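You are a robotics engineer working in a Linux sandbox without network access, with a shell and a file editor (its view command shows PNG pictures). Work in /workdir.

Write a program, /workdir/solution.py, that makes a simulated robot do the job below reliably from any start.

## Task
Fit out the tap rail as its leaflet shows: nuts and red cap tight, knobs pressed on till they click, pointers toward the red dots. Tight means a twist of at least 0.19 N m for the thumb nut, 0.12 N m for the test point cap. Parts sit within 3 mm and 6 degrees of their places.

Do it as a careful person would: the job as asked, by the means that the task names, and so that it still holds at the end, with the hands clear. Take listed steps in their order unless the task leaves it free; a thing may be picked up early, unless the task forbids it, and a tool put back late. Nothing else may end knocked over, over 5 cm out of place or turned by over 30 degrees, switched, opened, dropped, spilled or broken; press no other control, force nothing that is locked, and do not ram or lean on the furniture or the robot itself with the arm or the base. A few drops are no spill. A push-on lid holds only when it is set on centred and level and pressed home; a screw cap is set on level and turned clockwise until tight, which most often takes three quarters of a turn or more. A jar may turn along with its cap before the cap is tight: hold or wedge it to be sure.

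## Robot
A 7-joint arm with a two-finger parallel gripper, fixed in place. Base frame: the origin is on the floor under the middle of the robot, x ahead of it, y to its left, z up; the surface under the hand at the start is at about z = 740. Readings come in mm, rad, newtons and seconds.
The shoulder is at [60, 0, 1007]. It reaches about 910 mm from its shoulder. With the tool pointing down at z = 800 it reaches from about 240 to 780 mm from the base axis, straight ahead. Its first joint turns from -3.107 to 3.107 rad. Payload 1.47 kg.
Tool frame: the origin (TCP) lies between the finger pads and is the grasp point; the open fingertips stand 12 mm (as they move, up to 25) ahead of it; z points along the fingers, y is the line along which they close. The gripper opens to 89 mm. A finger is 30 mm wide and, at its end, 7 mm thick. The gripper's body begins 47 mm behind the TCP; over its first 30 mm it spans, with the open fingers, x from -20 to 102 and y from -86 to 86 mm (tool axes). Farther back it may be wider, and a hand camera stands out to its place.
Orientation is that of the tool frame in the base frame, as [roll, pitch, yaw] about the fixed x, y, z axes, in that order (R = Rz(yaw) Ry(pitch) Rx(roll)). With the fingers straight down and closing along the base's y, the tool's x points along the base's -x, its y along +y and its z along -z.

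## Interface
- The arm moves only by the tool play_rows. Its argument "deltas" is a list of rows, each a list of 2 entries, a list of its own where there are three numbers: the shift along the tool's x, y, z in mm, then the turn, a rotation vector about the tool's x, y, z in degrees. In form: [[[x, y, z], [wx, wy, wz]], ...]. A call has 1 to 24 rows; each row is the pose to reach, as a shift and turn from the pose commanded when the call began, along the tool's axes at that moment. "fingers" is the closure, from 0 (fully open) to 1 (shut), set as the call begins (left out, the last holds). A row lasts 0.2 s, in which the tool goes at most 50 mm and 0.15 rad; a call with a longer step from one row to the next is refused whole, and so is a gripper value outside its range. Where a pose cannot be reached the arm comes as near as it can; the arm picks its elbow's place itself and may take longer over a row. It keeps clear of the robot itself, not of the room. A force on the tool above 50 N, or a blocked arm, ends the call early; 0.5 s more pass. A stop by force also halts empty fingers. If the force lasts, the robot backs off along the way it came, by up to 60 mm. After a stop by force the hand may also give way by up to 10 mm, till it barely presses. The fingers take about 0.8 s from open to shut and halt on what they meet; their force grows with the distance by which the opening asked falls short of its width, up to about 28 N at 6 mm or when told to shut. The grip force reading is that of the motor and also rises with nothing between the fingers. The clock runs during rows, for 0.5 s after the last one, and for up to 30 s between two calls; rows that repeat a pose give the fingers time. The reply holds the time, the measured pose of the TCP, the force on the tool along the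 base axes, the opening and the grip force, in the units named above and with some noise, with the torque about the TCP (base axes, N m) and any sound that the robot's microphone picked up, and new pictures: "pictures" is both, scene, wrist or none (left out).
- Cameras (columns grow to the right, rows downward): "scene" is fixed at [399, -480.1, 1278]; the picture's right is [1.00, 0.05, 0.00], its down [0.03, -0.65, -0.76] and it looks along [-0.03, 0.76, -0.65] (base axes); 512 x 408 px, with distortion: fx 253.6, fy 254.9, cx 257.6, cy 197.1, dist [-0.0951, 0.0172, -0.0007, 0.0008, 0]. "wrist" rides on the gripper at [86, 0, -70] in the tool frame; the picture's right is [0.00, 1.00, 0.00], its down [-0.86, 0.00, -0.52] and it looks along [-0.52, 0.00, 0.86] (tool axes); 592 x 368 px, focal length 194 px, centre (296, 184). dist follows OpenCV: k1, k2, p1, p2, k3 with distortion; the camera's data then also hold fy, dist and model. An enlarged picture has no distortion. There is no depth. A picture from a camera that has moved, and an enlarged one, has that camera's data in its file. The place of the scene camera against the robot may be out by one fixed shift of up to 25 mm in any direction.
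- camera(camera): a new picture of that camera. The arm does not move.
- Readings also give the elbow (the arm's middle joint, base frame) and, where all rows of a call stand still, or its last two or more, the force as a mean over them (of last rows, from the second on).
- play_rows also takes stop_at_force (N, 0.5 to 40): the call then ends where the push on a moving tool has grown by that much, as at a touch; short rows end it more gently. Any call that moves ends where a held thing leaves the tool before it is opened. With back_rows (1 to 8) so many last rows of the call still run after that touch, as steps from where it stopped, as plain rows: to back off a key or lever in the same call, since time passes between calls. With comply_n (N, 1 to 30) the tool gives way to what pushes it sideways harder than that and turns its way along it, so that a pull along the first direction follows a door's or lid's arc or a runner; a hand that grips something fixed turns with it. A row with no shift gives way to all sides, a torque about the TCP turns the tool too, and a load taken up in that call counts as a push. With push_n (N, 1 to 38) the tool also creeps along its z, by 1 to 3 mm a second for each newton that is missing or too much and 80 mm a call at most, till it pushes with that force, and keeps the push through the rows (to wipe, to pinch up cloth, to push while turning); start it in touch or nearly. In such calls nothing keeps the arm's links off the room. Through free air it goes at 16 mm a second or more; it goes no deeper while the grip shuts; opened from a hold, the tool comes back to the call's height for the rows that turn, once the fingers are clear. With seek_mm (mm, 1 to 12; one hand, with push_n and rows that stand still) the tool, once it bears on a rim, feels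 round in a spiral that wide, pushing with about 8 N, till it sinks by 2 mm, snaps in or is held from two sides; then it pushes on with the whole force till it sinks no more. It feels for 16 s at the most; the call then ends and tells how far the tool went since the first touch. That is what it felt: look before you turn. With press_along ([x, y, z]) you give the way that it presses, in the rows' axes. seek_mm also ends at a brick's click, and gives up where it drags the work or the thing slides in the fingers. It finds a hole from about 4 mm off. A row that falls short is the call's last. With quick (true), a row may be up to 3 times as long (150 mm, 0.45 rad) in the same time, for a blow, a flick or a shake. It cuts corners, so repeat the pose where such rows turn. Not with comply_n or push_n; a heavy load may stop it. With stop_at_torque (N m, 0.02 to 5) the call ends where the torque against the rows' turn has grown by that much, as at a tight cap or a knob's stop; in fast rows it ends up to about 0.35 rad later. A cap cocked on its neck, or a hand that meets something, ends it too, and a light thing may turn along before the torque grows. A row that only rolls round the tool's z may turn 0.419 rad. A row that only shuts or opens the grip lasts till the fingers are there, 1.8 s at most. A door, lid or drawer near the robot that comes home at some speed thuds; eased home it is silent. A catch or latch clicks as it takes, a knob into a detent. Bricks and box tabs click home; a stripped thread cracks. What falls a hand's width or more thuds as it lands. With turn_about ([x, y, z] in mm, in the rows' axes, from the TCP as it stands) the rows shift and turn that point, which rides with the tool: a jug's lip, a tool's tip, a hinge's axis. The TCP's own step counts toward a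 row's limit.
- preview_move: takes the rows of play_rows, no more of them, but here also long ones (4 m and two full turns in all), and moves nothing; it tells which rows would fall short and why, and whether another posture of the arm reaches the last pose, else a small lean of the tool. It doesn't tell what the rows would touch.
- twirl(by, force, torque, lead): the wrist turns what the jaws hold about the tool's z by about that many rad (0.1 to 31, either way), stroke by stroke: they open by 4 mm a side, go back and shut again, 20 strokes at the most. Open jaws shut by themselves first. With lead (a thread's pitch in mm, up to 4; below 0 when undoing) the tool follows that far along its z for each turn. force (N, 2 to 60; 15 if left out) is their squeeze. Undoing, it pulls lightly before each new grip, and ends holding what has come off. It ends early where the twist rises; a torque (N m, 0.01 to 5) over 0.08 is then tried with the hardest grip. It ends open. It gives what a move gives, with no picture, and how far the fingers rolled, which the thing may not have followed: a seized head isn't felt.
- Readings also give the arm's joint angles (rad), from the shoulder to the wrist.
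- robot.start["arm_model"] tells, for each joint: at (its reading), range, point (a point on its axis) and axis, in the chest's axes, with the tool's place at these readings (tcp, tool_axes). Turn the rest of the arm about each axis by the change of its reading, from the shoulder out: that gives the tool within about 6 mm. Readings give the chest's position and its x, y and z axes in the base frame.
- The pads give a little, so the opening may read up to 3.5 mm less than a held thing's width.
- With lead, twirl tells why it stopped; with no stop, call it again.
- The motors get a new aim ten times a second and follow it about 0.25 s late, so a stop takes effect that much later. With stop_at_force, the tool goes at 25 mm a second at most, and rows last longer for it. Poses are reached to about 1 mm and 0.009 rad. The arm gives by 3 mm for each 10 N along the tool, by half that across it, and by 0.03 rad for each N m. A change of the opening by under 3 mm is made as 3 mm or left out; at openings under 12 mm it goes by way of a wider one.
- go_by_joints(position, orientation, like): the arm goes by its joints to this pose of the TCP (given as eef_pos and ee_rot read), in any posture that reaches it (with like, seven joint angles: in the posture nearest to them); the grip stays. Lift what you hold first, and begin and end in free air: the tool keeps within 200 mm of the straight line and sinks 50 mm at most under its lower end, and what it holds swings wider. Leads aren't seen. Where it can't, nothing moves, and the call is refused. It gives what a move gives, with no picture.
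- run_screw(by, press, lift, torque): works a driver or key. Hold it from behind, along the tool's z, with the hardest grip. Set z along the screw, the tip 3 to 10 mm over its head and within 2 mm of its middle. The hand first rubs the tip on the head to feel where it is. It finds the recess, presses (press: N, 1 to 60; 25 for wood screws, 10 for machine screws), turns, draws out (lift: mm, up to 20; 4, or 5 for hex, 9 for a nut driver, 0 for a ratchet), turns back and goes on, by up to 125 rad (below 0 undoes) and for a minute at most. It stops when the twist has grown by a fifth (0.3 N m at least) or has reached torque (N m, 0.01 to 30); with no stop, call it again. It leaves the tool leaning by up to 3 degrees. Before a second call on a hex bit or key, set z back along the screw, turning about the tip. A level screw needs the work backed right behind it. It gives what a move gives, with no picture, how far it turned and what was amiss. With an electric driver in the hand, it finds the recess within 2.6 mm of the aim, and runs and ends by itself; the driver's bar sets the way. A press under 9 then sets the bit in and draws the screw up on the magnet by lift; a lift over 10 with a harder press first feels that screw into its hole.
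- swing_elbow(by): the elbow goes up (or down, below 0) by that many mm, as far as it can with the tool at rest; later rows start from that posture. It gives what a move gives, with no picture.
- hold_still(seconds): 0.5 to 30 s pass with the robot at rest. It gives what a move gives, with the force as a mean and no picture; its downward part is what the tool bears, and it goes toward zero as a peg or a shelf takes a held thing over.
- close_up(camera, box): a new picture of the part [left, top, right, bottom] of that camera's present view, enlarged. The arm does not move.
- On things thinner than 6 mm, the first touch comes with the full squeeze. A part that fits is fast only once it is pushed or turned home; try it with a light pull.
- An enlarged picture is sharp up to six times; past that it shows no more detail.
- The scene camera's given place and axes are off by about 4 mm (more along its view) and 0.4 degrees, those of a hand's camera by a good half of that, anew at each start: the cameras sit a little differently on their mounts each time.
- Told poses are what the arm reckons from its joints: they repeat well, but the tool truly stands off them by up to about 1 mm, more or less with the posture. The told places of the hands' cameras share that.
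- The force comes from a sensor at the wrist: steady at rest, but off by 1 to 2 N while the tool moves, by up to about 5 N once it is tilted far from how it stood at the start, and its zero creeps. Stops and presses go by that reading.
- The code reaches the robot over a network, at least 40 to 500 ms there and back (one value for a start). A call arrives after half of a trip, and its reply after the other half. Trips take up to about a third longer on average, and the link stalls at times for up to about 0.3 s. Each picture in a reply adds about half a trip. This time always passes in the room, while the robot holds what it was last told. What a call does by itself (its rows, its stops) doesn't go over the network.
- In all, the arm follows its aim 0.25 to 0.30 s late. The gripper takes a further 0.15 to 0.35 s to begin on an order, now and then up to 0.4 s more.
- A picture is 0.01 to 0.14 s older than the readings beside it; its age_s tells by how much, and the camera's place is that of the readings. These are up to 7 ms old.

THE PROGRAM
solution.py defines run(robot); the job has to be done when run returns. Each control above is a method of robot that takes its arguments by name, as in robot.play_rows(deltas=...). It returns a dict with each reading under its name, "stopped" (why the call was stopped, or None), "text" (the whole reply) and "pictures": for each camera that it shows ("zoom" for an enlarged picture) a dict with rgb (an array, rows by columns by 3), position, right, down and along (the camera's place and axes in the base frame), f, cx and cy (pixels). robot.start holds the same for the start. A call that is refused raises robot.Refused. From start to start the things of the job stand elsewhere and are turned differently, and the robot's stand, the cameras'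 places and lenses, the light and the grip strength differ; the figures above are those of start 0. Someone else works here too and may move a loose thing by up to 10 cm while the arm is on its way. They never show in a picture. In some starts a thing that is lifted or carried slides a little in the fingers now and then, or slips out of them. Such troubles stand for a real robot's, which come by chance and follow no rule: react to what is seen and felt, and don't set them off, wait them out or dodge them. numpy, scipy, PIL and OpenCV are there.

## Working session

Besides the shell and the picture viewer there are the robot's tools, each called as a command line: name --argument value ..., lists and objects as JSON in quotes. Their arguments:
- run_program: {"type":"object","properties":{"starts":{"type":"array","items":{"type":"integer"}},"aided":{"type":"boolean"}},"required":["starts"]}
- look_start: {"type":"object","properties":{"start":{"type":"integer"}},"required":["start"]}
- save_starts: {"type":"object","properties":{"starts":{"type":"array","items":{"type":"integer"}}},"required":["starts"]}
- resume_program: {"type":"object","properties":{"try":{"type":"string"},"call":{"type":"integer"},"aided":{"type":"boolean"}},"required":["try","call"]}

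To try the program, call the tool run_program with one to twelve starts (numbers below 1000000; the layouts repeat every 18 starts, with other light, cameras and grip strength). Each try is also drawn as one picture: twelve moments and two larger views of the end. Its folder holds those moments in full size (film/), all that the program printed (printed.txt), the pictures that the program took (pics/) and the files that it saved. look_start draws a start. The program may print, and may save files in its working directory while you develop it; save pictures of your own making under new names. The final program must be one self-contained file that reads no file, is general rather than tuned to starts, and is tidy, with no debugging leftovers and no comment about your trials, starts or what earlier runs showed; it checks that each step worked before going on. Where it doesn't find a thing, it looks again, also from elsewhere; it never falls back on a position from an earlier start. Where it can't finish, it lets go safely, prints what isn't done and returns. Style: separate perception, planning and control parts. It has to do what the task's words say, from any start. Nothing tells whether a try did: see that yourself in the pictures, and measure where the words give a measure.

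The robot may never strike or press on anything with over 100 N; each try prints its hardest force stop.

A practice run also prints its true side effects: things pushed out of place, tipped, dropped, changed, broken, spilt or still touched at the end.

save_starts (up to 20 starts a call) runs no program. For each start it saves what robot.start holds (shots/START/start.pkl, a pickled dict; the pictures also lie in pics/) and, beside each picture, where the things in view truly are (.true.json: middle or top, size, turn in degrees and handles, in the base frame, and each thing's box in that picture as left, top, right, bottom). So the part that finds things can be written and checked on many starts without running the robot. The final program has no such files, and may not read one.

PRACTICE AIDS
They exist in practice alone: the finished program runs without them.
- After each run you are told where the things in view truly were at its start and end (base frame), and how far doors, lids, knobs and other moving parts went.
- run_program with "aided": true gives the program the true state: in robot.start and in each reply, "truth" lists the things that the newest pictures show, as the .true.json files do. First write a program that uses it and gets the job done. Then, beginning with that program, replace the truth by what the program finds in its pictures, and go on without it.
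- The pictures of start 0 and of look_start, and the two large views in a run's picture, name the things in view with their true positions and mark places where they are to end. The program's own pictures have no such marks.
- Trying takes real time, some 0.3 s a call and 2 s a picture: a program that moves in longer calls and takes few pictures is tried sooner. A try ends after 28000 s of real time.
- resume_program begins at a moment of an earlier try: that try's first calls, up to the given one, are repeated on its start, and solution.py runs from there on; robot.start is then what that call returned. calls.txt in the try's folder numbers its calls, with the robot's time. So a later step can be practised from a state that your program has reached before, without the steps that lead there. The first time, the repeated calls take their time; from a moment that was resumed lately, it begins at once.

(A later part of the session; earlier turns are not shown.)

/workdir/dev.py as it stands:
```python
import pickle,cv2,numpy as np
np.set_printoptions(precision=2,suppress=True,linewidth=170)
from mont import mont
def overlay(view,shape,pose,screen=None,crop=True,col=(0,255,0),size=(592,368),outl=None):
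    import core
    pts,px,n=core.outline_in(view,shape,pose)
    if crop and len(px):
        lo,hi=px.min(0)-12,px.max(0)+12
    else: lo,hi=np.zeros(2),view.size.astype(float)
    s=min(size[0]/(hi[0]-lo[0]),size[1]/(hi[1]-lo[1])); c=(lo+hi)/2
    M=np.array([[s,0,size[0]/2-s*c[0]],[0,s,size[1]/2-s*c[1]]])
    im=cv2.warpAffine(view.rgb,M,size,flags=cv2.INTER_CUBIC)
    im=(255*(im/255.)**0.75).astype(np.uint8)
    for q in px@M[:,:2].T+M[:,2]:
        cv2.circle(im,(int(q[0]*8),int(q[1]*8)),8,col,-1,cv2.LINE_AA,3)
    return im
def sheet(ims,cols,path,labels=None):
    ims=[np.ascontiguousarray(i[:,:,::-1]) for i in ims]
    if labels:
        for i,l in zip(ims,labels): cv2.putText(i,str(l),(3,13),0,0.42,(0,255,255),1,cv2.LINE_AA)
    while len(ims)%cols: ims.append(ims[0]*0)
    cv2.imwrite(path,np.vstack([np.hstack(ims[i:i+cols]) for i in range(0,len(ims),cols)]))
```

```bash
cd /workdir; cat src/30_arm_model.py src/34_plans.py
```

```text
# =============================================================================
# Planning
# =============================================================================

FULL_GAP = 88.8
CAMERA_IN_TOOL = np.array([86.0, 0.0, -70.0])


def tool_down(yaw, lean=0.0):
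    """Tool axes with the camera toward yaw; a positive lean points the fingers that way too."""
    x = heading(yaw)
    return np.c_[x, np.cross(-UP, x), -UP] @ turn([0, lean, 0])


def tip_ahead(gap):
    """How far the fingertips stand ahead of the TCP; they swing on an arc."""
    return np.sqrt(53.0 ** 2 - ((gap - 19) / 2) ** 2) - 27.8


def hand_boxes(gap):
    """The hand as boxes (x from, x to, |y| from, |y| to, z of the front face) that reach back."""
    half, tip = gap / 2, tip_ahead(gap)
    elbow_y, elbow_z = np.interp(gap, [0, 22, 62, 89], [53, 63, 79, 87]), np.interp(
        gap, [0, 22, 40, 62, 89], [-37, -42, -47, -55, -66])
    boxes = [(-16, 16, half, half + 7, tip), (-9, 9, half, half + 14, tip - 9),
             (-15, 15, half - 2, half + 17, tip - 39), (-22, 32, 0, 51, -47), (-38, 38, 0, 51, -105),
             (-57, 0, 0, 18, -79), (72, 112, 0, 15, -65), (0, 80, 0, 12, -86), (-70, 70, 0, 70, -160)]
    for share in np.arange(6) / 6:
        boxes.append((-8, 8, half, half + 18 + (share + 1 / 6) * (elbow_y - half - 18),
                      tip - 43 + share * (elbow_z - tip + 43)))
    return np.array(boxes, float)


def hand_clearance(points, tool, gap):
    """Least distance from the hand to these points, below zero where one lies inside it."""
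    x, y, z = tool.to_local(points).T
    near = (abs(x) < 170) & (abs(y) < 150)
    if not near.any():
        return 60.0
    x, y, z = x[near, None], abs(y[near, None]), z[near, None]
    x0, x1, y0, y1, front = hand_boxes(gap).T
    outside = np.stack([np.maximum(x0 - x, x - x1), np.maximum(np.where(y0 > 0, y0 - y, -99), y - y1), z - front])
    distance = np.linalg.norm(np.maximum(outside, 0), axis=0) + np.minimum(outside.max(0), 0)
    return min(60.0, distance.min())


def finger_screen(gap):
    """The fingers as a shape, to tell what they hide from the camera."""
    half, tip = gap / 2, tip_ahead(gap)
    solids = []
    for side in (-1, 1):
        for x, thick, back, front in ((16, 7, 40, 0), (9, 14, 45, 9), (15, 18, 70, 39)):
            y0, y1 = sorted((side * (half + 1), side * (half + thick)))
            solids.append(box(-x, x, y0, y1, tip - back, tip - front))
    return Shape(solids)


class Kinematics:
    """The arm as the robot describes it, kept in one upright posture."""

    EASY = np.array([(-2.9, 2.9), (-0.55, 1.9), (-1, 1), (0.62, 2.9), (-2.9, 2.9), (0.2, 2.9), (-2.9, 2.9)])
    WRIST = 247.0
    REACH = 717.0

    def __init__(self, start):
        model = start["arm_model"]
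        chest = Pose(start["chest position"], np.transpose(start["chest axes"]))
        self.rest = np.array(model["at"])
        self.points = chest.to_world(model["point"])
        self.axes = unit(np.array(model["axis"]) @ chest.R.T)
        self.tool = tool_pose(start)
        self.shoulder = self.points[0]

    def bearing(self, point):
        return np.arctan2(*(point - self.shoulder)[1::-1])

    def radius(self, point):
        return np.hypot(*(point - self.shoulder)[:2])

    def stretch(self, tool):
        """How far the wrist is from the shoulder."""
        return np.linalg.norm(tool.p - self.WRIST * tool.R[:, 2] - self.shoulder)

    def above(self, tool, height):
        """The pose raised to a height, and drawn in where the arm would be too short for it."""
        tool = tool.raised(max(0.0, height - tool.p[2]))
        for _ in range(30):
            if self.stretch(tool) > self.REACH:
                tool = tool.shifted(-5 * heading(self.bearing(tool.p)))
        return tool

    def forward(self, joints):
        """The tool's pose and its Jacobian."""
        link, points, axes = Pose(), [], []
        for point, axis, angle in zip(self.points, self.axes, joints - self.rest):
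            points.append(link.to_world(point))
            axes.append(link.R @ axis)
            spin = turn(axis * angle)
            link = link @ Pose(point - spin @ point, spin)
        tool = link @ self.tool
        return tool, np.vstack([np.cross(axes, tool.p - np.array(points)).T, np.transpose(axes)])

    def solve(self, goal):
        """Joint angles for a tool pose, or None where it is out of comfortable reach."""
        if self.stretch(goal) > self.REACH:
            return None
        bearing = self.bearing(goal.p - self.WRIST * goal.R[:, 2])
        joints = np.array([bearing, 0.3, 0, 1.5, 0, 1.3, wrap(bearing - goal.yaw)])
        for _ in range(25):
            tool, jacobian = self.forward(joints)
            error = np.r_[(goal.p - tool.p) / 300, cv2.Rodrigues(goal.R @ tool.R.T)[0].ravel()]
            if abs(error).max() < 5e-4:
                joints[6] = wrap(joints[6])
                return joints if ((joints > self.EASY[:, 0]) & (joints < self.EASY[:, 1])).all() else None
            jacobian[:3] /= 300
            jacobian[:, 2] = 0
            step = jacobian.T @ np.linalg.solve(jacobian @ jacobian.T + 1e-4 * np.eye(6), error)
            joints = joints + step * min(1, 0.5 / abs(step).max())
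        return None

    def sweep(self, start, start_joints, goal, goal_joints):
        """Tool poses for rows that go round the shoulder and keep the wrist off its stop."""
        swing = wrap(self.bearing(goal.p) - self.bearing(start.p))
        roll = swing - (goal_joints[6] - start_joints[6])
        roll += wrap(goal.yaw - start.yaw - roll)
        lean = rotvec_of(turn(-UP * roll) @ goal.R @ start.R.T)
        count = int(max(abs(swing) * 750 + np.linalg.norm(goal.p - start.p), 350 * (abs(roll) + np.linalg.norm(lean))) / 45) + 1
        poses = []
        for share in np.arange(1, count + 1) / count:
            radius = (1 - share) * self.radius(start.p) + share * self.radius(goal.p)
            point = self.shoulder + radius * heading(self.bearing(start.p) + share * swing)
            point[2] = (1 - share) * start.p[2] + share * goal.p[2]
            poses.append(Pose(point, turn(UP * roll * share) @ turn(lean * share) @ start.R))
        return poses


def between(start, goal, step=40.0):
    """Tool poses for the rows of a straight move; none if there is no way to go."""
    spin = rotvec_of(goal.R @ start.R.T)
    count = int(np.ceil(max(np.linalg.norm(goal.p - start.p) / step, np.linalg.norm(spin) / 0.13) - 1e-3))
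    return [Pose(start.p + share * (goal.p - start.p), turn(share * spin) @ start.R)
            for share in np.arange(1, count + 1) / max(count, 1)]


def tool_pose(reading):
    return Pose(reading["eef_pos"], Rotation.from_euler("xyz", reading["ee_rot"]).as_matrix())


def viewpoint(target, axes, distance, sight):
    """The tool pose that puts the target this far from the camera, at the angle sight from the tool's z."""
    line = np.array([-np.sin(sight), 0, np.cos(sight)])
    return Pose(target - axes @ (CAMERA_IN_TOOL + distance * line), axes)


@dataclass(frozen=True)
class Grip:
    """A way to hold a kind of part."""

    width: float         # between the pads
    tips: float          # height of the fingertips over the part's foot
    room: float = 14.0   # how much wider the fingers open to take it
    turns: tuple = ()    # the tool's yaws in the part's frame; any if empty
    along: float = 0.0   # the grip's place on the part's x axis
    roll: float = 0.0    # a sideways lean for more reach, which the part takes on as it is gripped
    ask: float = 0.0     # the opening asked for to hold it

    LET_GO = 7.0         # how much wider the fingers open to let go

    def tool(self, pose, yaw, lean=0.0):
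        """The tool's pose that holds a part which stands at this pose."""
        axes = tool_down(yaw, lean)
        inset = 15 - 8 * min(1, lean / (12 * DEG))
        tip = pose.to_world([self.along, 0, self.tips + inset * np.sin(lean)])
        return Pose(tip - axes @ [inset - 15, 0, tip_ahead(self.width)], axes)

    @property
    def rolled(self):
        """The roll about the fingertips, in the tool's frame."""
        tip, spin = tip_ahead(self.width) * UP, turn([self.roll, 0, 0])
        return Pose(tip - spin @ tip, spin)


ALONG, ACROSS = (0, np.pi), (np.pi / 2, -np.pi / 2)

# For each kind, the best grip first.  A seal is soft and is held lightly to stay round.
GRIPS = {CAPS: [Grip(23.2, 4), Grip(23.2, 4, 8)],
         SEALS: [Grip(17.5, 2.5, ask=16), Grip(17.5, 2.5, 8, ask=16)],
         TAPS: [Grip(7.8, 30, 18)],
         SWITCHES: [Grip(30.7, 4, 14, ACROSS), Grip(30.7, 4, 8, ACROSS), Grip(25.7, 5.5, 12, ALONG)],
         PANELS: [Grip(54, 2.8, 14, ALONG, along) for along in (5, -25, 35)]
         + [Grip(54, 4.2, 12, ALONG, 5, roll * DEG) for roll in (-5, 5, -8, 8)],
         NUTS: [Grip(25.6, 4), Grip(25.6, 4, 8)],
         BEZELS: [Grip(36.6, 2.5, 12), Grip(36.6, 2.5, 8)],
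         KNOBS: [Grip(33.6, 8), Grip(33.6, 8, 8)]}


@dataclass(eq=False)
class Move:
    """A way to take a part and to set it at a goal."""

    part: Part
    grip: Grip
    goal: Pose
    take: Pose
    leave: Pose


class Bench:
    """What is known of the things on the bench."""

    def __init__(self, rail):
        self.rail = rail
        self.fitted = []
        self.parts = []
        self.clutter = np.zeros((0, 3))

    @property
    def level(self):
        return self.rail.p[2]

    def loose_kinds(self):
        return [kind for kind in KINDS if any(seat.kind is kind and seat not in self.fitted for seat in SEATS)]

    def parts_of(self, kind):
        return sorted((part for part in self.parts if part.kind is kind), key=lambda part: -part.score)

    def mark_fitted(self, seat):
        self.fitted.append(seat)
        self.parts = [part for part in self.parts if part.kind in self.loose_kinds()]

    def assembly(self):
        """The rail with what is fitted to it so far."""
        return Shape(RAIL.solids + [solid for seat in self.fitted for solid in seat.kind.shape.placed(seat.pose)], 2.0)

    def obstacles(self, without=None):
        """Points on top of the rail and the parts."""
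        things = [(RAIL, self.rail)] + [(seat.kind.shape, self.rail @ seat.pose) for seat in self.fitted]
        things += [(part.kind.shape, part.pose) for part in self.parts if part is not without]
        return np.vstack([pose.to_world(shape.summits) for shape, pose in things])


class Planner:
    """Chooses how the hand comes at things."""

    APPROACH = 80.0
    LEANS = np.array([0, 14, 22, 30, 38, 46]) * DEG

    def __init__(self, kinematics, bench):
        self.kinematics, self.bench = kinematics, bench

    def merit(self, tool, gap, obstacles, wrist):
        """How well a tool pose suits; None where it would hit something known or is out of reach."""
        if self.kinematics.stretch(tool.raised(self.APPROACH)) > Kinematics.REACH:
            return None
        clear = hand_clearance(obstacles, tool, gap)
        joints = self.kinematics.solve(tool) if clear > 1.5 else None
        if joints is None or self.kinematics.solve(tool.raised(self.APPROACH)) is None:
            return None
        return (min(clear, 10) + 0.4 * min(hand_clearance(self.bench.clutter, tool, gap), 8)
                - 1.2 * abs(joints[6] - wrist))

    def holds(self, grip, pose, room, lean=0.0, without=None, roll=Pose(), wrist=0.0):
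        """The ways to hold a part at a pose, as {index of the yaw: (merit, tool pose)}."""
        obstacles = self.bench.obstacles(without)
        obstacles = obstacles[np.linalg.norm((obstacles - pose.p)[:, :2], axis=1) < 200]
        tools = [grip.tool(pose, pose.yaw + t, lean) @ roll for t in grip.turns or np.arange(0, 360, 10) * DEG]
        merits = [self.merit(tool, grip.width + room, obstacles, wrist) for tool in tools]
        return {i: (merit, tool) for i, (merit, tool) in enumerate(zip(merits, tools)) if merit is not None}

    def transfer(self, part, goal, lean=0.0):
        """The best move of a part to a goal, or None.  A threaded part is left with room to turn the wrist."""
        keyed, wrist = part.kind.period > np.pi, -1.2 * (part.kind in TIGHT)
        for grip in GRIPS[part.kind]:
            takes = self.holds(grip, part.pose, grip.room, lean, part, grip.rolled)
            leaves = self.holds(grip, goal, Grip.LET_GO, lean, part, wrist=wrist) if takes else {}
            pairs = [(takes[i][0] + 1.5 * leaves[j][0], i, j) for i in takes for j in leaves if i == j or not keyed]
            if pairs:
                _, i, j = max(pairs)
                return Move(part, grip, goal, takes[i][1], leaves[j][1])
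        return None

    def at_seat(self, seat):
        """The best tool pose for working on a part that is on its pin."""
        holds = self.holds(GRIPS[seat.kind][0], self.bench.rail @ seat.pose, Grip.LET_GO)
        return max(holds.values(), key=lambda hold: hold[0])[1]

    def free_spots(self, part):
        """Roomy places in easy reach where a part may be set down, best first."""
        points = Plan(self.bench.rail, (-300, 301), (-260, -60), 15.0).points.reshape(-1, 3)
        taken = cKDTree(np.vstack([self.bench.obstacles(part), self.bench.clutter])[:, :2])
        spine = np.outer(np.arange(-115, 126, 30) if part.kind is PANELS else [0], self.bench.rail.R[:, 0])
        room = taken.query((points[:, None] + spine)[..., :2])[0].min(1) - part.kind.radius
        radii = np.array([self.kinematics.radius(point) for point in points])
        merit = np.minimum(room, 45) - 0.02 * np.linalg.norm(points - part.pose.p, axis=1)
        spots = []
        for i in np.argsort(-merit):
            if room[i] > 12 and 330 < radii[i] < 640 and all(np.linalg.norm(points[i] - s.p) > 40 for s in spots):
                swing = self.kinematics.bearing(points[i]) - self.kinematics.bearing(part.pose.p)
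                spots.append(Pose.upright(points[i], self.bench.rail.yaw if len(spine) > 1 else part.pose.yaw + swing))
        return spots[:4]

    def relocation(self, part):
        """A move that brings a part to a handier place, leaning the hand as little as will do."""
        spots = self.free_spots(part)
        moves = (self.transfer(part, spot, lean) for lean in self.LEANS for spot in spots)
        return next(filter(None, moves), None)

    def next_move(self, kind, goal):
        """Takes a part of this kind to the goal, else nearer, else takes away what stands beside it."""
        parts = self.bench.parts_of(kind)
        beside = [other for part in parts for other in self.bench.parts
                  if other is not part and footprint_distance(other, part.pose.p) < 60]
        moves = chain((self.transfer(part, goal) for part in parts), map(self.relocation, parts + beside))
        return next(filter(None, moves), None)

    def viewpoint(self, target, distance, side=0):
        """A reachable tool pose that looks down on a point, with the hand turned by about side degrees."""
        for yaw in side + np.array([0, 30, -30, 60, -60]):
            for lean in (18, 10, 26, 0, 34, -10, 42):
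                axes = tool_down(self.bench.rail.yaw + np.pi / 2 + yaw * DEG, lean * DEG)
                tool = viewpoint(target, axes, distance, 18 * DEG)
                if self.kinematics.solve(tool) is not None:
                    return tool
        return None
```

```bash
cd /workdir; cat src/40_arm.py src/42_scout.py
```

```text
# =============================================================================
# Control
# =============================================================================


class Setback(Exception):
    """A step did not work; it may be tried again."""


def spin_by(angle):
    """A turn about the tool's z; above zero it is clockwise as seen from above."""
    return Pose.upright([0, 0, 0], angle)


class Arm:
    """Moves the robot and keeps track of its readings and of the pose that it was last told."""

    GIVE = np.array([0.15, 0.15, 0.3])

    def __init__(self, robot):
        self.robot = robot
        self.kinematics = Kinematics(robot.start)
        self.aim = tool_pose(robot.start)
        self.tare = np.zeros(3)
        self.clicks = 0
        self.take(robot.start)

    def take(self, reading):
        """Notes a reading and keeps the commanded pose in step with it.  Returns why the call stopped, or None."""
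        self.reading, self.pose, self.still = reading, tool_pose(reading), False
        self.gap, self.joints = reading["finger_gap"], np.array(reading["joint angles"])
        self.force = np.array(reading.get("mean force", reading["ft_force"]), float) - self.tare
        self.clicks += any(sound in str(reading.get("heard")) for sound in ("snap", "click"))
        load = self.force if np.linalg.norm(self.force) > 2.5 else np.zeros(3)
        unloaded = self.pose.p - self.pose.R @ (self.GIVE * (self.pose.R.T @ load))
        askew = np.clip(rotvec_of(self.aim.R @ self.pose.R.T), -0.006, 0.006)
        self.aim = Pose(unloaded + np.clip(self.aim.p - unloaded, -0.7, 0.7), turn(askew) @ self.pose.R)
        return reading.get("stopped")

    def follow(self, poses, **options):
        """Runs through these tool poses, one a row.  Returns why it was stopped, or None."""
        for first in range(0, len(poses), 24):
            batch = poses[first:first + 24]
            moves = [self.aim.inverse() @ pose for pose in batch]
            try:
                reading = self.robot.play_rows(
                    deltas=[[move.p.tolist(), np.degrees(rotvec_of(move.R)).tolist()] for move in moves], **options)
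            except self.robot.Refused as refusal:
                raise Setback(f"a move was refused: {refusal}") from refusal
            self.aim = batch[-1]
            if self.take(reading):
                return reading["stopped"]
        return None

    def go(self, poses):
        """Follows a path through free air to its end."""
        stopped = self.follow(poses)
        if not stopped and poses and np.linalg.norm(self.pose.p - poses[-1].p) > 1.5:
            stopped = self.follow(between(self.aim, poses[-1], 25))
        if stopped or poses and np.linalg.norm(self.pose.p - poses[-1].p) > 5:
            raise Setback(f"the arm did not arrive: {stopped or 'out of reach'}")

    def line(self, goal, step=35.0):
        self.go(between(self.aim, goal, step))

    def feel(self, goal, step, force=4.0):
        """Goes straight toward a pose, step mm a row.  Returns whether it met something."""
        stopped = self.follow(between(self.aim, goal, step), stop_at_force=force)
        if stopped and "force" not in stopped:
            raise Setback(stopped)
        return bool(stopped)

    def swing(self, goal):
        """Goes to a pose by the joints, high over the bench."""
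        joints = self.kinematics.solve(goal)
        if joints is None:
            raise Setback("a pose is out of reach")
        try:
            reading = self.robot.go_by_joints(position=goal.p.tolist(), like=joints.tolist(),
                                              orientation=Rotation.from_matrix(goal.R).as_euler("xyz").tolist())
        except self.robot.Refused:
            self.go(self.kinematics.sweep(self.aim, self.joints, goal, joints))
            return
        self.aim = goal
        if self.take(reading):
            raise Setback(f"the arm did not arrive: {reading['stopped']}")

    def rest(self, rows=3, **options):
        stopped = self.follow([self.aim] * rows, **options)
        self.still = True
        return stopped

    def settle(self):
        if not self.still:
            self.rest(1)

    def zero_force(self):
        self.rest()
        self.tare = self.tare + self.force
        self.force = np.zeros(3)

    def set_gap(self, gap):
        self.rest(2, fingers=float(np.clip(1 - gap / FULL_GAP, 0, 1)))

    def press(self, force, floor, till_click=False):
        """Pushes straight down in short steps till the tool bears this force, then eases off.

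        It also ends at the height floor.  Returns the height that was reached.
        """
        clicks, start, told = self.clicks, self.pose.p, np.zeros(3)
        for _ in range(30):
            missing = force - self.force[2]
            if missing < 1.5 or self.pose.p[2] < floor or till_click and self.clicks > clicks:
                break
            step = self.GIVE * self.force * [1, 1, 0] - UP * np.clip(0.55 * missing, 1.2, 3.5)
            if self.follow([self.aim.shifted(step * share) for share in (0.5, 1, 1, 1)]):
                return self.pose.p[2]
            told += step
        reached = self.pose.p
        self.follow(between(self.aim, self.aim.shifted(reached - start - told), 4.0))
        return reached[2]

    def twirl(self, by, torque, lead):
        stopped = self.take(self.robot.twirl(by=by, force=15, torque=torque, lead=lead))
        return stopped, abs(self.reading.get("fingers rolled", by))

    def twist(self, torque):
        """Grips and turns on in small steps till this torque resists.  Returns the most that was borne."""
        def felt(angle):
            self.follow([self.aim @ spin_by(angle)] * 2)
            return self.reading["ft_torque"][2]

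        zero = np.mean([felt(0) for _ in range(4)])
        self.set_gap(0)
        twists, most = [felt(2 * DEG) - zero for _ in range(2)], 0.0
        while most < torque and len(twists) < 16:
            twists.append(felt(1.5 * DEG) - zero)
            most = max(most, np.mean(twists[-3:]))
        return most


class HandCamera:
    """Takes pictures with the wrist camera.  Its pose is reckoned from the arm's readings."""

    def __init__(self, robot, arm):
        self.robot, self.arm = robot, arm
        self.whole = View(robot.start["pictures"]["wrist"])
        self.mount = arm.pose.inverse() @ self.whole.camera

    def look(self, target, zoom):
        """A picture enlarged about a point, taken at rest."""
        self.arm.settle()
        camera = self.arm.pose @ self.mount
        local = camera.to_local(target)
        middle = self.whole.centre + self.whole.f * local[:2] / max(local[2], 1.0)
        size = self.whole.size / zoom
        corner = np.clip(middle - size / 2, 0, self.whole.size - size)
        picture = self.robot.close_up(camera="wrist", box=np.r_[corner, corner + size].tolist())["pictures"]["zoom"]
        view = View(picture, camera, self.arm.pose)
        view.screens = [(finger_screen(self.arm.gap), view.tool)]
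        return view


class Scout:
    """Finds the rail and keeps track of what lies on the bench."""

    BENCH_GUESS = 740.0
    HIGH = 210.0
    # Turn and lean of the tool (degrees), distance, angle of sight and aim along the rail.
    CALIBRATION_VIEWS = ((0, 0, 170, 10, 0), (0, -20, 170, 30, 0), (60, 0, 140, 30, -35), (130, 0, 150, 25, -35),
                         (90, 25, 200, 20, 35), (0, 10, 320, 18, 0), (-60, 0, 140, 30, 35), (-130, 0, 150, 25, 35),
                         (-90, -20, 200, 25, -35))
    # Turn of the hand (degrees) and the places, in the rail's frame, that each survey looks at.
    SURVEYS = ((0, [(-290, 85), (0, 85), (290, 85), (290, -170), (0, -170), (-290, -170)]),
               (60, [(-400, -30), (-150, 130), (130, 130), (380, 60), (380, -200), (130, -130), (-130, -130),
                     (-380, -250)]))

    def __init__(self, robot, arm):
        self.arm, self.camera = arm, HandCamera(robot, arm)
        self.scene = View(robot.start["pictures"]["scene"])
        self.bench = self.planner = self.wood = None

    @property
    def finder(self):
        return PartFinder(self.bench.rail, self.bench.assembly(), self.wood)

    def prepare(self):
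        """Measures the rail and the camera's mount, then looks for the parts."""
        rail = self.find_rail()
        error, rail, misfit = calibrate(self.calibration_views(rail), rail)
        if misfit > 0.6:
            raise Setback("the rail could not be measured")
        self.camera.mount = self.camera.mount @ error
        self.bench = Bench(rail)
        self.planner = Planner(self.arm.kinematics, self.bench)
        self.survey(0)

    def find_rail(self):
        for guess in guess_rails(self.scene, self.BENCH_GUESS):
            yaw = guess.yaw + np.pi / 2
            yaw += np.pi * (np.cos(yaw - self.arm.kinematics.bearing(guess.p)) < 0)
            tool = viewpoint(guess.p, tool_down(yaw, 18 * DEG), 350, 18 * DEG)
            if self.arm.kinematics.solve(tool) is not None:
                self.arm.swing(tool)
                score, rail = fit_rail(self.camera.look(guess.p, 1.6), guess)
                if score > 0.4:
                    return rail
        raise Setback("the rail was not found")

    def calibration_views(self, rail):
        views = []
        for yaw, lean, distance, sight, x in self.CALIBRATION_VIEWS:
            target = rail.to_world([x, 0, 50])
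            tool = viewpoint(target, tool_down(rail.yaw + np.pi / 2 + yaw * DEG, lean * DEG), distance, sight * DEG)
            tool.p[2] = max(tool.p[2], rail.p[2] + 165)
            if self.arm.kinematics.solve(tool) is not None:
                self.arm.swing(tool)
                views.append(self.camera.look(target, max(2.6, distance / 80)))
        return views

    def rise(self):
        self.arm.line(self.arm.kinematics.above(self.arm.aim, self.bench.level + self.HIGH))

    def survey(self, number):
        """Looks over the whole bench.  The first survey also notes what else lies about."""
        self.rise()
        side, places = self.SURVEYS[number]
        views = []
        for x, y in places:
            target = self.bench.rail.to_world([x, y, 0])
            tool = self.planner.viewpoint(target, 340, side)
            if tool is not None:
                self.arm.swing(tool)
                views.append(self.camera.look(target, 1.8))
        self.wood = wood_tint(views)
        found = self.finder.find(self.bench.loose_kinds(), views)
        if number == 0:
            self.bench.parts, self.bench.clutter = found, self.finder.clutter(views, found)
        else:
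            self.bench.parts = found + [part for part in self.bench.parts
                                        if not any(overlap(part, new) for new in found)]

    def search(self, kind):
        """Looks again, and from elsewhere, till a part of this kind is known."""
        for number in range(len(self.SURVEYS)):
            if not self.bench.parts_of(kind):
                self.survey(number)
        if not self.bench.parts_of(kind):
            raise Setback(f"no {kind.name} was found")

    def look_at(self, part):
        """Looks at a part from close by.  Returns the view, and the part as it is now or None."""
        view = self.camera.look(part.pose.p + 0.5 * part.kind.height * UP, 1.2 if part.kind is PANELS else 2.4)
        known = self.bench.parts
        self.bench.parts = self.finder.update(known, self.bench.loose_kinds(), view)
        if part in self.bench.parts:
            self.bench.parts.remove(part)
        return view, next((new for new in self.bench.parts_of(part.kind) if overlap(part, new)), None)
```

```bash
cd /workdir; cat src/43_handler.py src/44_job.py
```

```text
class Handler:
    """Picks parts up, carries them and sets them down."""

    CRUISE = 135.0

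    def __init__(self, scout):
        self.scout, self.arm, self.camera = scout, scout.arm, scout.camera
        self.bench, self.planner = scout.bench, scout.planner
        self.move = None       # the move of the part in the hand
        self.in_hand = Pose()  # that part's pose in the tool's frame

    def travel(self, goal):
        """Rises, goes over everything on the bench and comes down on a pose."""
        arm, kinematics = self.arm, self.arm.kinematics
        if self.move is None and max(abs(arm.joints[[2, 4]])) > 0.7:
            self.scout.rise()
            arm.swing(kinematics.above(goal, arm.aim.p[2]))
        height = self.bench.level + self.CRUISE + tip_ahead(arm.gap) + (self.move.grip.tips if self.move else 0)
        up, over = kinematics.above(arm.aim, height), kinematics.above(goal, height)
        joints = kinematics.solve(over)
        if joints is None:
            raise Setback("a pose is out of reach")
        arm.go(between(arm.aim, up, 30) + kinematics.sweep(up, arm.joints, over, joints) + between(over, goal, 30))

    def fetch(self, kind, goal):
        """Ends with a part of this kind in the hand, held so that it can be set at the goal."""
        for _ in range(8):
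            self.scout.search(kind)
            move = self.planner.next_move(kind, goal)
            if move is None:
                self.bench.parts = [part for part in self.bench.parts if part.kind is not kind]
                raise Setback(f"no {kind.name} can be gripped")
            if self.pick(move):
                if move.goal is goal:
                    return
                self.put_down(move.leave, move.goal)
        raise Setback(f"no {kind.name} could be picked up")

    def pick(self, move):
        """Takes the part of a move.  Returns False where it is not as it was thought to be."""
        part, grip, kind = move.part, move.grip, move.part.kind
        self.travel(move.take.raised(Planner.APPROACH))
        self.arm.set_gap(grip.width + grip.room)
        view, seen = self.scout.look_at(part)
        if seen is None:
            return False
        turned = wrap(seen.pose.yaw - part.pose.yaw, kind.period) if kind.period else 0.0
        seen.pose = Pose.upright([*seen.pose.p[:2], self.bench.level - 0.4], part.pose.yaw + turned)
        take = seen.pose @ part.pose.inverse() @ move.take
        if (np.linalg.norm(seen.pose.p - part.pose.p) > 6 or abs(turned) > 8 * DEG
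                or hand_clearance(self.bench.obstacles(seen), take, grip.width + grip.room) < 0.5):
            return False
        self.grasp(Move(seen, grip, move.goal, take, move.leave), [view])
        return True

    def grasp(self, move, views):
        """Comes down round a part, makes sure that it is between the fingers, grips and lifts it."""
        arm, part, grip, kind = self.arm, move.part, move.grip, move.part.kind
        arm.line(move.take.raised(kind.height - grip.tips + 8))
        if arm.feel(move.take, 4, 5) and arm.pose.p[2] > move.take.p[2] + 2:
            raise Setback(f"the fingers met something over the {kind.name}")
        low = self.camera.look(part.pose.p + 0.5 * kind.height * UP, {PANELS: 1.2, TAPS: 2.6}.get(kind, 3.5))
        score, pose = refine(views + [low], kind.shape, part.pose,
                             np.array([2, 2, 2, 0, 0, 0 if kind.turned else 0.05]), blur=8)
        if min(score, refine([low], kind.shape, pose, np.array([1, 1, 0, 0, 0, 0]))[0]) < 0.6 * kind.sure:
            raise Setback(f"the {kind.name} is not between the fingers")
        arm.set_gap(grip.ask)
        arm.rest(2)
        self.bench.parts = [other for other in self.bench.parts if other is not part]
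        self.move, self.in_hand = move, grip.rolled @ arm.pose.inverse() @ pose
        self.in_hand.p[1] = 0.0
        if not self.grips():
            raise Setback(f"the fingers closed to {arm.gap:.0f} mm on the {kind.name}")
        arm.line(move.take.raised(Planner.APPROACH), 15)

    def grips(self):
        """Whether the opening is that of the part which should be in the hand."""
        return -3.5 < self.arm.gap - self.move.grip.width < 2.0

    def check_held(self, view):
        """Measures where the part sits between the fingers."""
        kind, expected = self.move.part.kind, view.tool @ self.in_hand
        score, pose = sight_held(view, kind, expected)
        if not self.grips() or score < 0.6 * kind.sure or np.linalg.norm(pose.p - expected.p) > 3:
            raise Setback(f"the {kind.name} has moved in the fingers")
        self.in_hand = view.tool.inverse() @ pose

    def tool_for(self, goal, near):
        """The tool's pose, close to near, that has the held part at the goal."""
        kind, part = self.move.part.kind, near @ self.in_hand
        spin = wrap(goal.yaw - part.yaw, kind.period) if kind.period else 0.0
        upright = Pose.upright(goal.p, part.yaw + spin)
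        return upright @ self.in_hand.inverse()

    def put_down(self, near, goal):
        """Sets the held part on the bench."""
        arm, kind, tool = self.arm, self.move.part.kind, self.tool_for(goal, near)
        self.travel(tool.raised(40))
        arm.zero_force()
        arm.feel(tool.raised(8), 5, 3) or arm.feel(tool.raised(-3), 1.2, 3)
        if arm.pose.p[2] > tool.p[2] + 8:
            raise Setback("the place for setting a part down is taken")
        self.bench.parts.append(Part(kind, Pose.upright(goal.p, (tool @ self.in_hand).yaw), 1.0))
        self.let_go(kind.height + 15)

    def let_go(self, rise):
        self.arm.set_gap(max(self.arm.gap, self.move.grip.width) + Grip.LET_GO)
        self.move = None
        self.arm.line(self.arm.aim.raised(rise), 12)

    def empty_hand(self):
        """Puts back what is still in the hand."""
        move = self.move
        if move is None:
            return
        if self.arm.gap < 0.5 * move.grip.width:
            self.move = None
            return
        tool = move.take @ move.grip.rolled.inverse()
        if move.part.pose.p[2] < self.bench.level + 5 and not move.grip.roll:
            self.put_down(tool, move.part.pose)
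            return
        spots = self.planner.free_spots(move.part)
        if not spots:
            raise Setback("there is no room to set a part down")
        self.put_down(spots[0] @ move.part.pose.inverse() @ tool, spots[0])


class Fitter:
    """Fits one part after another to the rail, and checks each."""

    ATTEMPTS = 6
    # The push (N) that gets a held part on to its pin.
    PUSH = {CAPS: 5, NUTS: 5, KNOBS: 24}

    def __init__(self, handler):
        self.handler, self.arm, self.camera = handler, handler.arm, handler.camera
        self.bench, self.planner = handler.bench, handler.planner
        self.rail = self.bench.rail  # as it showed at the present seat
        self.visited = False         # whether a part may be on the present pin
        self.clicks = 0              # how many had been heard when the present seat was begun

    def complete(self, seat):
        """Fits a seat's part, trying again after a setback."""
        self.rail, self.visited, self.clicks = self.bench.rail, False, self.arm.clicks
        for _ in range(self.ATTEMPTS):
            try:
                self.handler.empty_hand()
                self.fit(seat)
                self.bench.mark_fitted(seat)
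                return
            except Setback as setback:
                print(f"{seat.name}: {setback}")
        raise Setback(f"the {seat.name} could not be fitted")

    def fit(self, seat):
        kind, handler = seat.kind, self.handler
        tool, found = None, None
        if self.visited:
            tool = self.planner.at_seat(seat)
            handler.travel(tool.raised(seat.depth + 25))
            self.arm.set_gap(GRIPS[kind][0].width + Grip.LET_GO)
            found = self.inspect(seat)
        if found is None:
            handler.fetch(kind, self.bench.rail @ seat.pose)
        elif self.askew(seat, found) or kind not in (CAPS, NUTS, SEALS, KNOBS) and not self.is_home(seat, found):
            self.take_off(seat, found)
        if handler.move is not None:
            tool = self.align(seat)
            found = self.insert(seat, tool)
        if kind in TIGHT:
            self.screw_down(seat, tool, found)
        elif kind in (SEALS, KNOBS):
            self.press_home(seat, tool)
        found = self.inspect(seat)
        if found is None or not self.is_home(seat, found):
            raise Setback("it is not in its place")

    def inspect(self, seat):
        """The pose, in the rail's frame, of the part on a seat's pin; None if none shows."""
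        kind = seat.kind
        view = self.camera.look(self.rail.to_world([seat.x, 0, seat.z + kind.face]), 1.3 if kind is PANELS else 3)
        view.screens.append((self.bench.assembly(), self.rail))
        score, pose = sight_seated(view, seat, self.rail)
        return pose if score > 0.7 * kind.sure else None

    @staticmethod
    def askew(seat, pose):
        return seat.kind.period > 0 and abs(wrap(pose.yaw, seat.kind.period)) > 4.5 * DEG

    def is_home(self, seat, pose):
        return abs(pose.p[2] - seat.z) < 2.4 and not self.askew(seat, pose)

    def take_off(self, seat, found):
        """Lifts a part that sits badly off its pin again."""
        part = Part(seat.kind, self.rail @ found)
        move = self.planner.transfer(part, self.rail @ seat.pose)
        if move is None:
            raise Setback("it sits badly and cannot be gripped")
        self.handler.travel(move.take.raised(seat.depth + 25))
        self.arm.set_gap(move.grip.width + move.grip.room)
        self.handler.grasp(move, [])
        self.clicks = self.arm.clicks

    def align(self, seat):
        """Brings the held part just over its pin.  Returns the tool's pose that has the part home."""
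        arm, handler, kind = self.arm, self.handler, seat.kind
        tool = handler.tool_for(self.rail @ seat.pose, handler.move.leave)
        target, views = self.rail.to_world([seat.x, 0, seat.entry + 8]), []
        if kind is PANELS:
            handler.travel(tool.raised(seat.depth + 20))
        else:
            handler.travel(tool.raised(seat.depth + 69))
            views.append(self.camera.look(target, 3))
            arm.line(tool.raised(seat.depth + 14), 15)
        self.visited = True
        views.append(self.camera.look(target, 1.3 if kind is PANELS else 3))
        handler.check_held(views[-1])
        if kind is not PANELS:
            for view in views:
                view.screens.append((kind.shape, view.tool @ handler.in_hand))
            self.rail = sight_pin(views, self.bench.assembly(), seat.pin, self.bench.rail)
        return handler.tool_for(self.rail @ seat.pose, tool)

    def insert(self, seat, home):
        """Lowers the held part on to its pin and lets go.  Returns its pose in the rail's frame."""
        arm, kind = self.arm, seat.kind
        arm.line(home.raised(seat.depth + 3))
        arm.zero_force()
        near = home.raised(max(-3, seat.depth - 6))
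        arm.feel(near, 1.2, 3 if kind is SEALS else 4) or arm.feel(home.raised(-4), 2.5)
        enough = home.p[2] + (seat.depth - 2.5 if kind in TIGHT else min(8, seat.depth - 4))
        if kind in TIGHT:
            self.start_thread()
        elif kind is not SEALS and arm.pose.p[2] > enough:
            arm.press(self.PUSH.get(kind, 8), home.p[2] + 2)
        if kind is not SEALS and arm.pose.p[2] > enough:
            self.feel_for_pin(seat, home)
            if arm.pose.p[2] > enough:
                raise Setback("it does not go on to its pin")
        found = self.rail.inverse() @ arm.pose @ self.handler.in_hand
        self.handler.let_go(0 if kind in TIGHT else 25)
        return found

    def feel_for_pin(self, seat, home):
        arm = self.arm
        arm.rest(6, push_n=max(8, 0.7 * self.PUSH.get(seat.kind, 8)), seek_mm=4)
        if seat.kind in TIGHT:
            self.start_thread()
        else:
            arm.feel(home.raised(-4), 2.5)

    def start_thread(self):
        """Turns the held part a third of a turn under a light push, so that its thread takes."""
        arm = self.arm
        arm.rest(5, push_n=5)
        for _ in range(3):
            if arm.joints[6] < 1.9:
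                arm.follow([arm.aim @ spin_by(0.15 * i) for i in range(1, 7)], push_n=5)

    def screw_down(self, seat, tool, found):
        """Runs a threaded part down and proves that it is tight."""
        arm, needed = self.arm, TIGHT[seat.kind]
        open_gap = GRIPS[seat.kind][0].width + Grip.LET_GO
        if arm.pose.p[2] > tool.p[2] + found.p[2] - seat.z + 5:
            arm.feel(tool.raised(found.p[2] - seat.z), 4)
        turned, stopped = 0.0, None
        while not stopped and turned < 70:
            stopped, rolled = arm.twirl(20, needed + 0.075, 1.0)
            turned += max(rolled, 5)
        for _ in range(3):
            borne = arm.twist(needed + 0.06) if stopped and "twist" in stopped else 0.0
            arm.set_gap(open_gap)
            if borne > needed + 0.025:
                break
            arm.line(arm.aim @ spin_by(-35 * DEG))
        arm.line(arm.aim.raised(25), 12)
        if borne <= needed + 0.025:
            raise Setback(f"it did not come tight: {stopped}")

    def press_home(self, seat, tool):
        """Presses on a part's top with the fingertips: astride the nipple for a seal, shut for a knob."""
        arm, kind = self.arm, seat.kind
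        gap = 11.0 if kind is SEALS else 6.0
        home = Pose(self.rail.to_world([seat.x, 0, seat.z + kind.height + tip_ahead(gap)]), tool.R)
        arm.line(home.raised(seat.depth + 6))
        arm.set_gap(gap)
        arm.zero_force()
        arm.feel(home.raised(-3), 2.0)
        if kind is SEALS:
            if arm.press(26, home.p[2] - 2) > home.p[2] + 1.3:
                arm.press(43, home.p[2] + 0.3)
        elif arm.clicks == self.clicks:
            arm.press(46, home.p[2] - 3, till_click=True)
        arm.line(home.raised(25), 12)
        arm.set_gap(GRIPS[kind][0].width + Grip.LET_GO)
        if kind is KNOBS and arm.clicks == self.clicks:
            raise Setback("it has not clicked")


def run(robot):
    scout = Scout(robot, Arm(robot))
    handler = None
    try:
        scout.prepare()
        handler = Handler(scout)
        fitter = Fitter(handler)
        for seat in SEATS:
            fitter.complete(seat)
    except Setback as setback:
        print(f"Stopped: {setback}.")
    if handler is not None:
        for step in (handler.empty_hand, scout.rise):
            try:
                step()
            except Setback as setback:
                print(f"While clearing the hand: {setback}.")
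    missing = [seat.name for seat in SEATS if scout.bench is None or seat not in scout.bench.fitted]
    print("Not done: " + "; ".join(missing) if missing else "The tap rail is fitted out.")
```

```bash
cd /workdir; cat devrun.py; cat tmp/pv.py; cat py lastpics
```

```text
# ---- development harness ----
import pickle, os, io, time as _time
np.set_printoptions(precision=2, suppress=True, linewidth=170)
_ROBOT=[None]; _LOG=[None]
class _P(pickle.Pickler):
    def persistent_id(self, o):
        if o is _ROBOT[0] and o is not None: return 'robot'
        for i,k in enumerate(KINDS):
            if o is k: return 'k%d'%i
        for i,k in enumerate(SEATS):
            if o is k: return 's%d'%i
        if isinstance(o,type) and globals().get(o.__name__) is o and o.__module__==__name__: return 'c'+o.__name__
class _U(pickle.Unpickler):
    def persistent_load(self, i):
        return _ROBOT[0] if i=='robot' else {'k':KINDS,'s':SEATS}[i[0]][int(i[1:])] if i[0] in 'ks' else globals()[i[1:]]
def dump(o,name):
    with open(name,'wb') as f: _P(f).dump(o)
def load(name): return _U(open(name,'rb')).load()
def log(*a):
    if _LOG[0]: print(*[round(float(x),2) if isinstance(x,(float,np.floating)) else x for x in a],file=_LOG[0],flush=True)
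class Spy:
    def __init__(s,robot,n=0): s._r=robot; s.start=robot.start; s.Refused=robot.Refused; s.n=n; s.t=0
    def __getattr__(s,name):
        f=getattr(s._r,name)
        def g(**k):
            try: r=f(**k)
            except s.Refused as e:
                s.n+=1; log('    REFUSED',name,str(e)[:150]); raise
            s.n+=1; s.t=r.get('time',s.t)
            st=r.get('stopped')
            if st and 'as was asked' not in st and 'torque asked' not in st: log('    STOP #%d'%s.n,name,st[:200])
            if r.get('heard'): log('    HEARD #%d'%s.n,r['heard'])
            if 'seek_mm' in k: log('    SEEK',r['text'].split('chest axes')[1].split('\n',1)[1:])
            return r
        return g
def _wrap(owner,name,show):
    f=owner[name] if isinstance(owner,dict) else getattr(owner,name)
    def g(*a,**k):
        r=f(*a,**k)
        if _LOG[0]: log('  ',name,*show(r,*a,**k))
        return r
    if isinstance(owner,dict): owner[name]=g
    else: setattr(owner,name,g)
_G=globals(); _LV=[0]
def _held(r,v,k,e):
    s,p=refine([v],k.shape,r[1],np.array([3,1,3,.1,.1,0 if k.turned else .05]),r[1].R)
    d=e.inverse()@p
    return r[0],v.tool.R.T@(r[1].p-e.p),wrap(r[1].yaw-e.yaw)/DEG,'| free',s,v.tool.R.T@(p.p-e.p),v.tool.R.T@rotvec_of(p.R@e.R.T)/DEG
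_wrap(_G,'sight_held',_held)
_wrap(_G,'sight_pin',lambda r,v,a,p,rail:(r.p-rail.p,))
_wrap(_G,'sight_seated',lambda r,v,s,rail:(r[0],r[1].p-s.pose.p,r[1].yaw/DEG))
_wrap(_G,'calibrate',lambda r,v,rail:(len(v),r[1].p,r[1].yaw/DEG,r[2]))
_wrap(_G,'fit_rail',lambda r,v,g:(r[0],r[1].p))
def _parts(b): return ['%s %.2f %.0f,%.0f;'%(p.kind.name[:7],p.score,*p.pose.p[:2]) for p in b.parts]
_wrap(Scout,'survey',lambda r,s,n:(n,*_parts(s.bench)))
_wrap(Scout,'look_at',lambda r,s,p:(p.kind.name,p.pose.p[:2],'->',*((r[1].score,r[1].pose.p-p.pose.p,wrap(r[1].pose.yaw-p.pose.yaw,p.kind.period or 1e-9)/DEG) if r[1] else ('GONE',))))
_wrap(Planner,'next_move',lambda r,s,k,g:('none',) if r is None else (r.part.kind.name,'direct' if r.goal is g else 'RELOCATE to %s'%r.goal.p,'grip',GRIPS[r.part.kind].index(r.grip),'lean',round(180-r.take.tilt/DEG),'clear',hand_clearance(s.bench.obstacles(r.part),r.take,r.grip.width+r.grip.room),hand_clearance(s.bench.clutter,r.take,r.grip.width+r.grip.room)))
_wrap(Handler,'grasp',lambda r,s,m,v:('gap',s.arm.gap,s.arm.reading['gripper_force'],s.in_hand.p,'foot z',(m.take@s.in_hand).p[2]-s.bench.level))
_wrap(Arm,'press',lambda r,s,f,fl,till_click=False:(f,'over floor',r-fl,'left',s.force))
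_wrap(Arm,'twist',lambda r,s,t:(r,))
_wrap(Arm,'twirl',lambda r,s,*a:(r[1],(r[0] or '')[:30],s.pose.p[2]))
_wrap(Fitter,'insert',lambda r,s,seat,h:(r.p-seat.pose.p,))
_complete=Fitter.complete
def complete(self,seat):
    i=SEATS.index(seat); R=_ROBOT[0]
    self.handler.scout.scene=None
    dump((self,R.n),'ck%d.pkl'%i); log('SEAT',i,seat.name,'call',R.n,'t',R.t,'real',round(_time.time()-_T0[0]),'j',self.arm.joints)
    _complete(self,seat)
Fitter.complete=complete
_print=print
def print(*a,**k):
    if 'file' not in k: log('PRINT #%d'%_ROBOT[0].n if _ROBOT[0] else '',*a)
    _print(*a,**k)
_look=HandCamera.look
def look_and_keep(self,target,zoom):
    v=_look(self,target,zoom)
    with open('views.pkl','ab') as f: _P(f).dump((_ROBOT[0].n,cv2.imencode('.png',v.rgb)[1],v.camera,v.tool,v.f,v.centre,self.arm.gap))
    return v
HandCamera.look=look_and_keep
def views_of(run):
    f=open('/workdir/runs/%s/views.pkl'%run,'rb'); out={}
    while True:
        try: n,rgb,cam,tool,fl,c,gap=_U(f).load()
        except EOFError: return out
        v=View(dict(rgb=cv2.imdecode(rgb,1),f=fl,cx=c[0]+.5,cy=c[1]+.5),cam,tool); v.screens=[(finger_screen(gap),tool)]; v.gap=gap; out[n]=v
_run=run; _T0=[0]; RESUME=None; LAST=19
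def resumed(R):
    fitter,R.n=load('/workdir/runs/%s/ck%d.pkl'%RESUME); return fitter
def run(robot):
    R=_ROBOT[0]=Spy(robot); _LOG[0]=open('log.txt','w'); _T0[0]=_time.time()
    if not RESUME or not robot.start['time']: return _run(R)
    fitter=resumed(R)
    try:
        for seat in SEATS[RESUME[1]:LAST]: fitter.complete(seat)
    except Setback as e: print('Stopped',e)
    fitter.handler.empty_hand(); fitter.handler.scout.rise()
from dev import *
import json,sys,solution
from solution import *
def fitter_of(run,i):
    solution._ROBOT[0]=object()
    return solution.load('/workdir/runs/%s/ck%d.pkl'%(run,i))[0]
#!/bin/bash
PYTHONPATH=/workdir:$PYTHONPATH exec python3 "$@"
#!/usr/bin/env python3
import cv2,glob,numpy as np,sys
d=sorted(glob.glob('/workdir/runs/%s*'%sys.argv[1]))[-1]
f=sorted(glob.glob(d+'/pics/*zoom.png'),key=lambda x:int(x.split('/')[-1].split('_')[0]))
n=sys.argv[2] if len(sys.argv)>2 else '-4:'
f=eval('f[%s]'%n); sc=float(sys.argv[3]) if len(sys.argv)>3 else 1
ims=[cv2.resize(cv2.imread(x),(int(592*sc),int(368*sc)),interpolation=cv2.INTER_AREA) for x in f]
for i,x in zip(ims,f): cv2.putText(i,x.split('/')[-1][:-9],(3,14),0,0.45,(0,255,255),1)
c=int(round(2/sc))
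while len(ims)%c: ims.append(ims[0]*0)
cv2.imwrite('/workdir/tmp/a.png',np.vstack([np.hstack(ims[i:i+c]) for i in range(0,len(ims),c)]))
```

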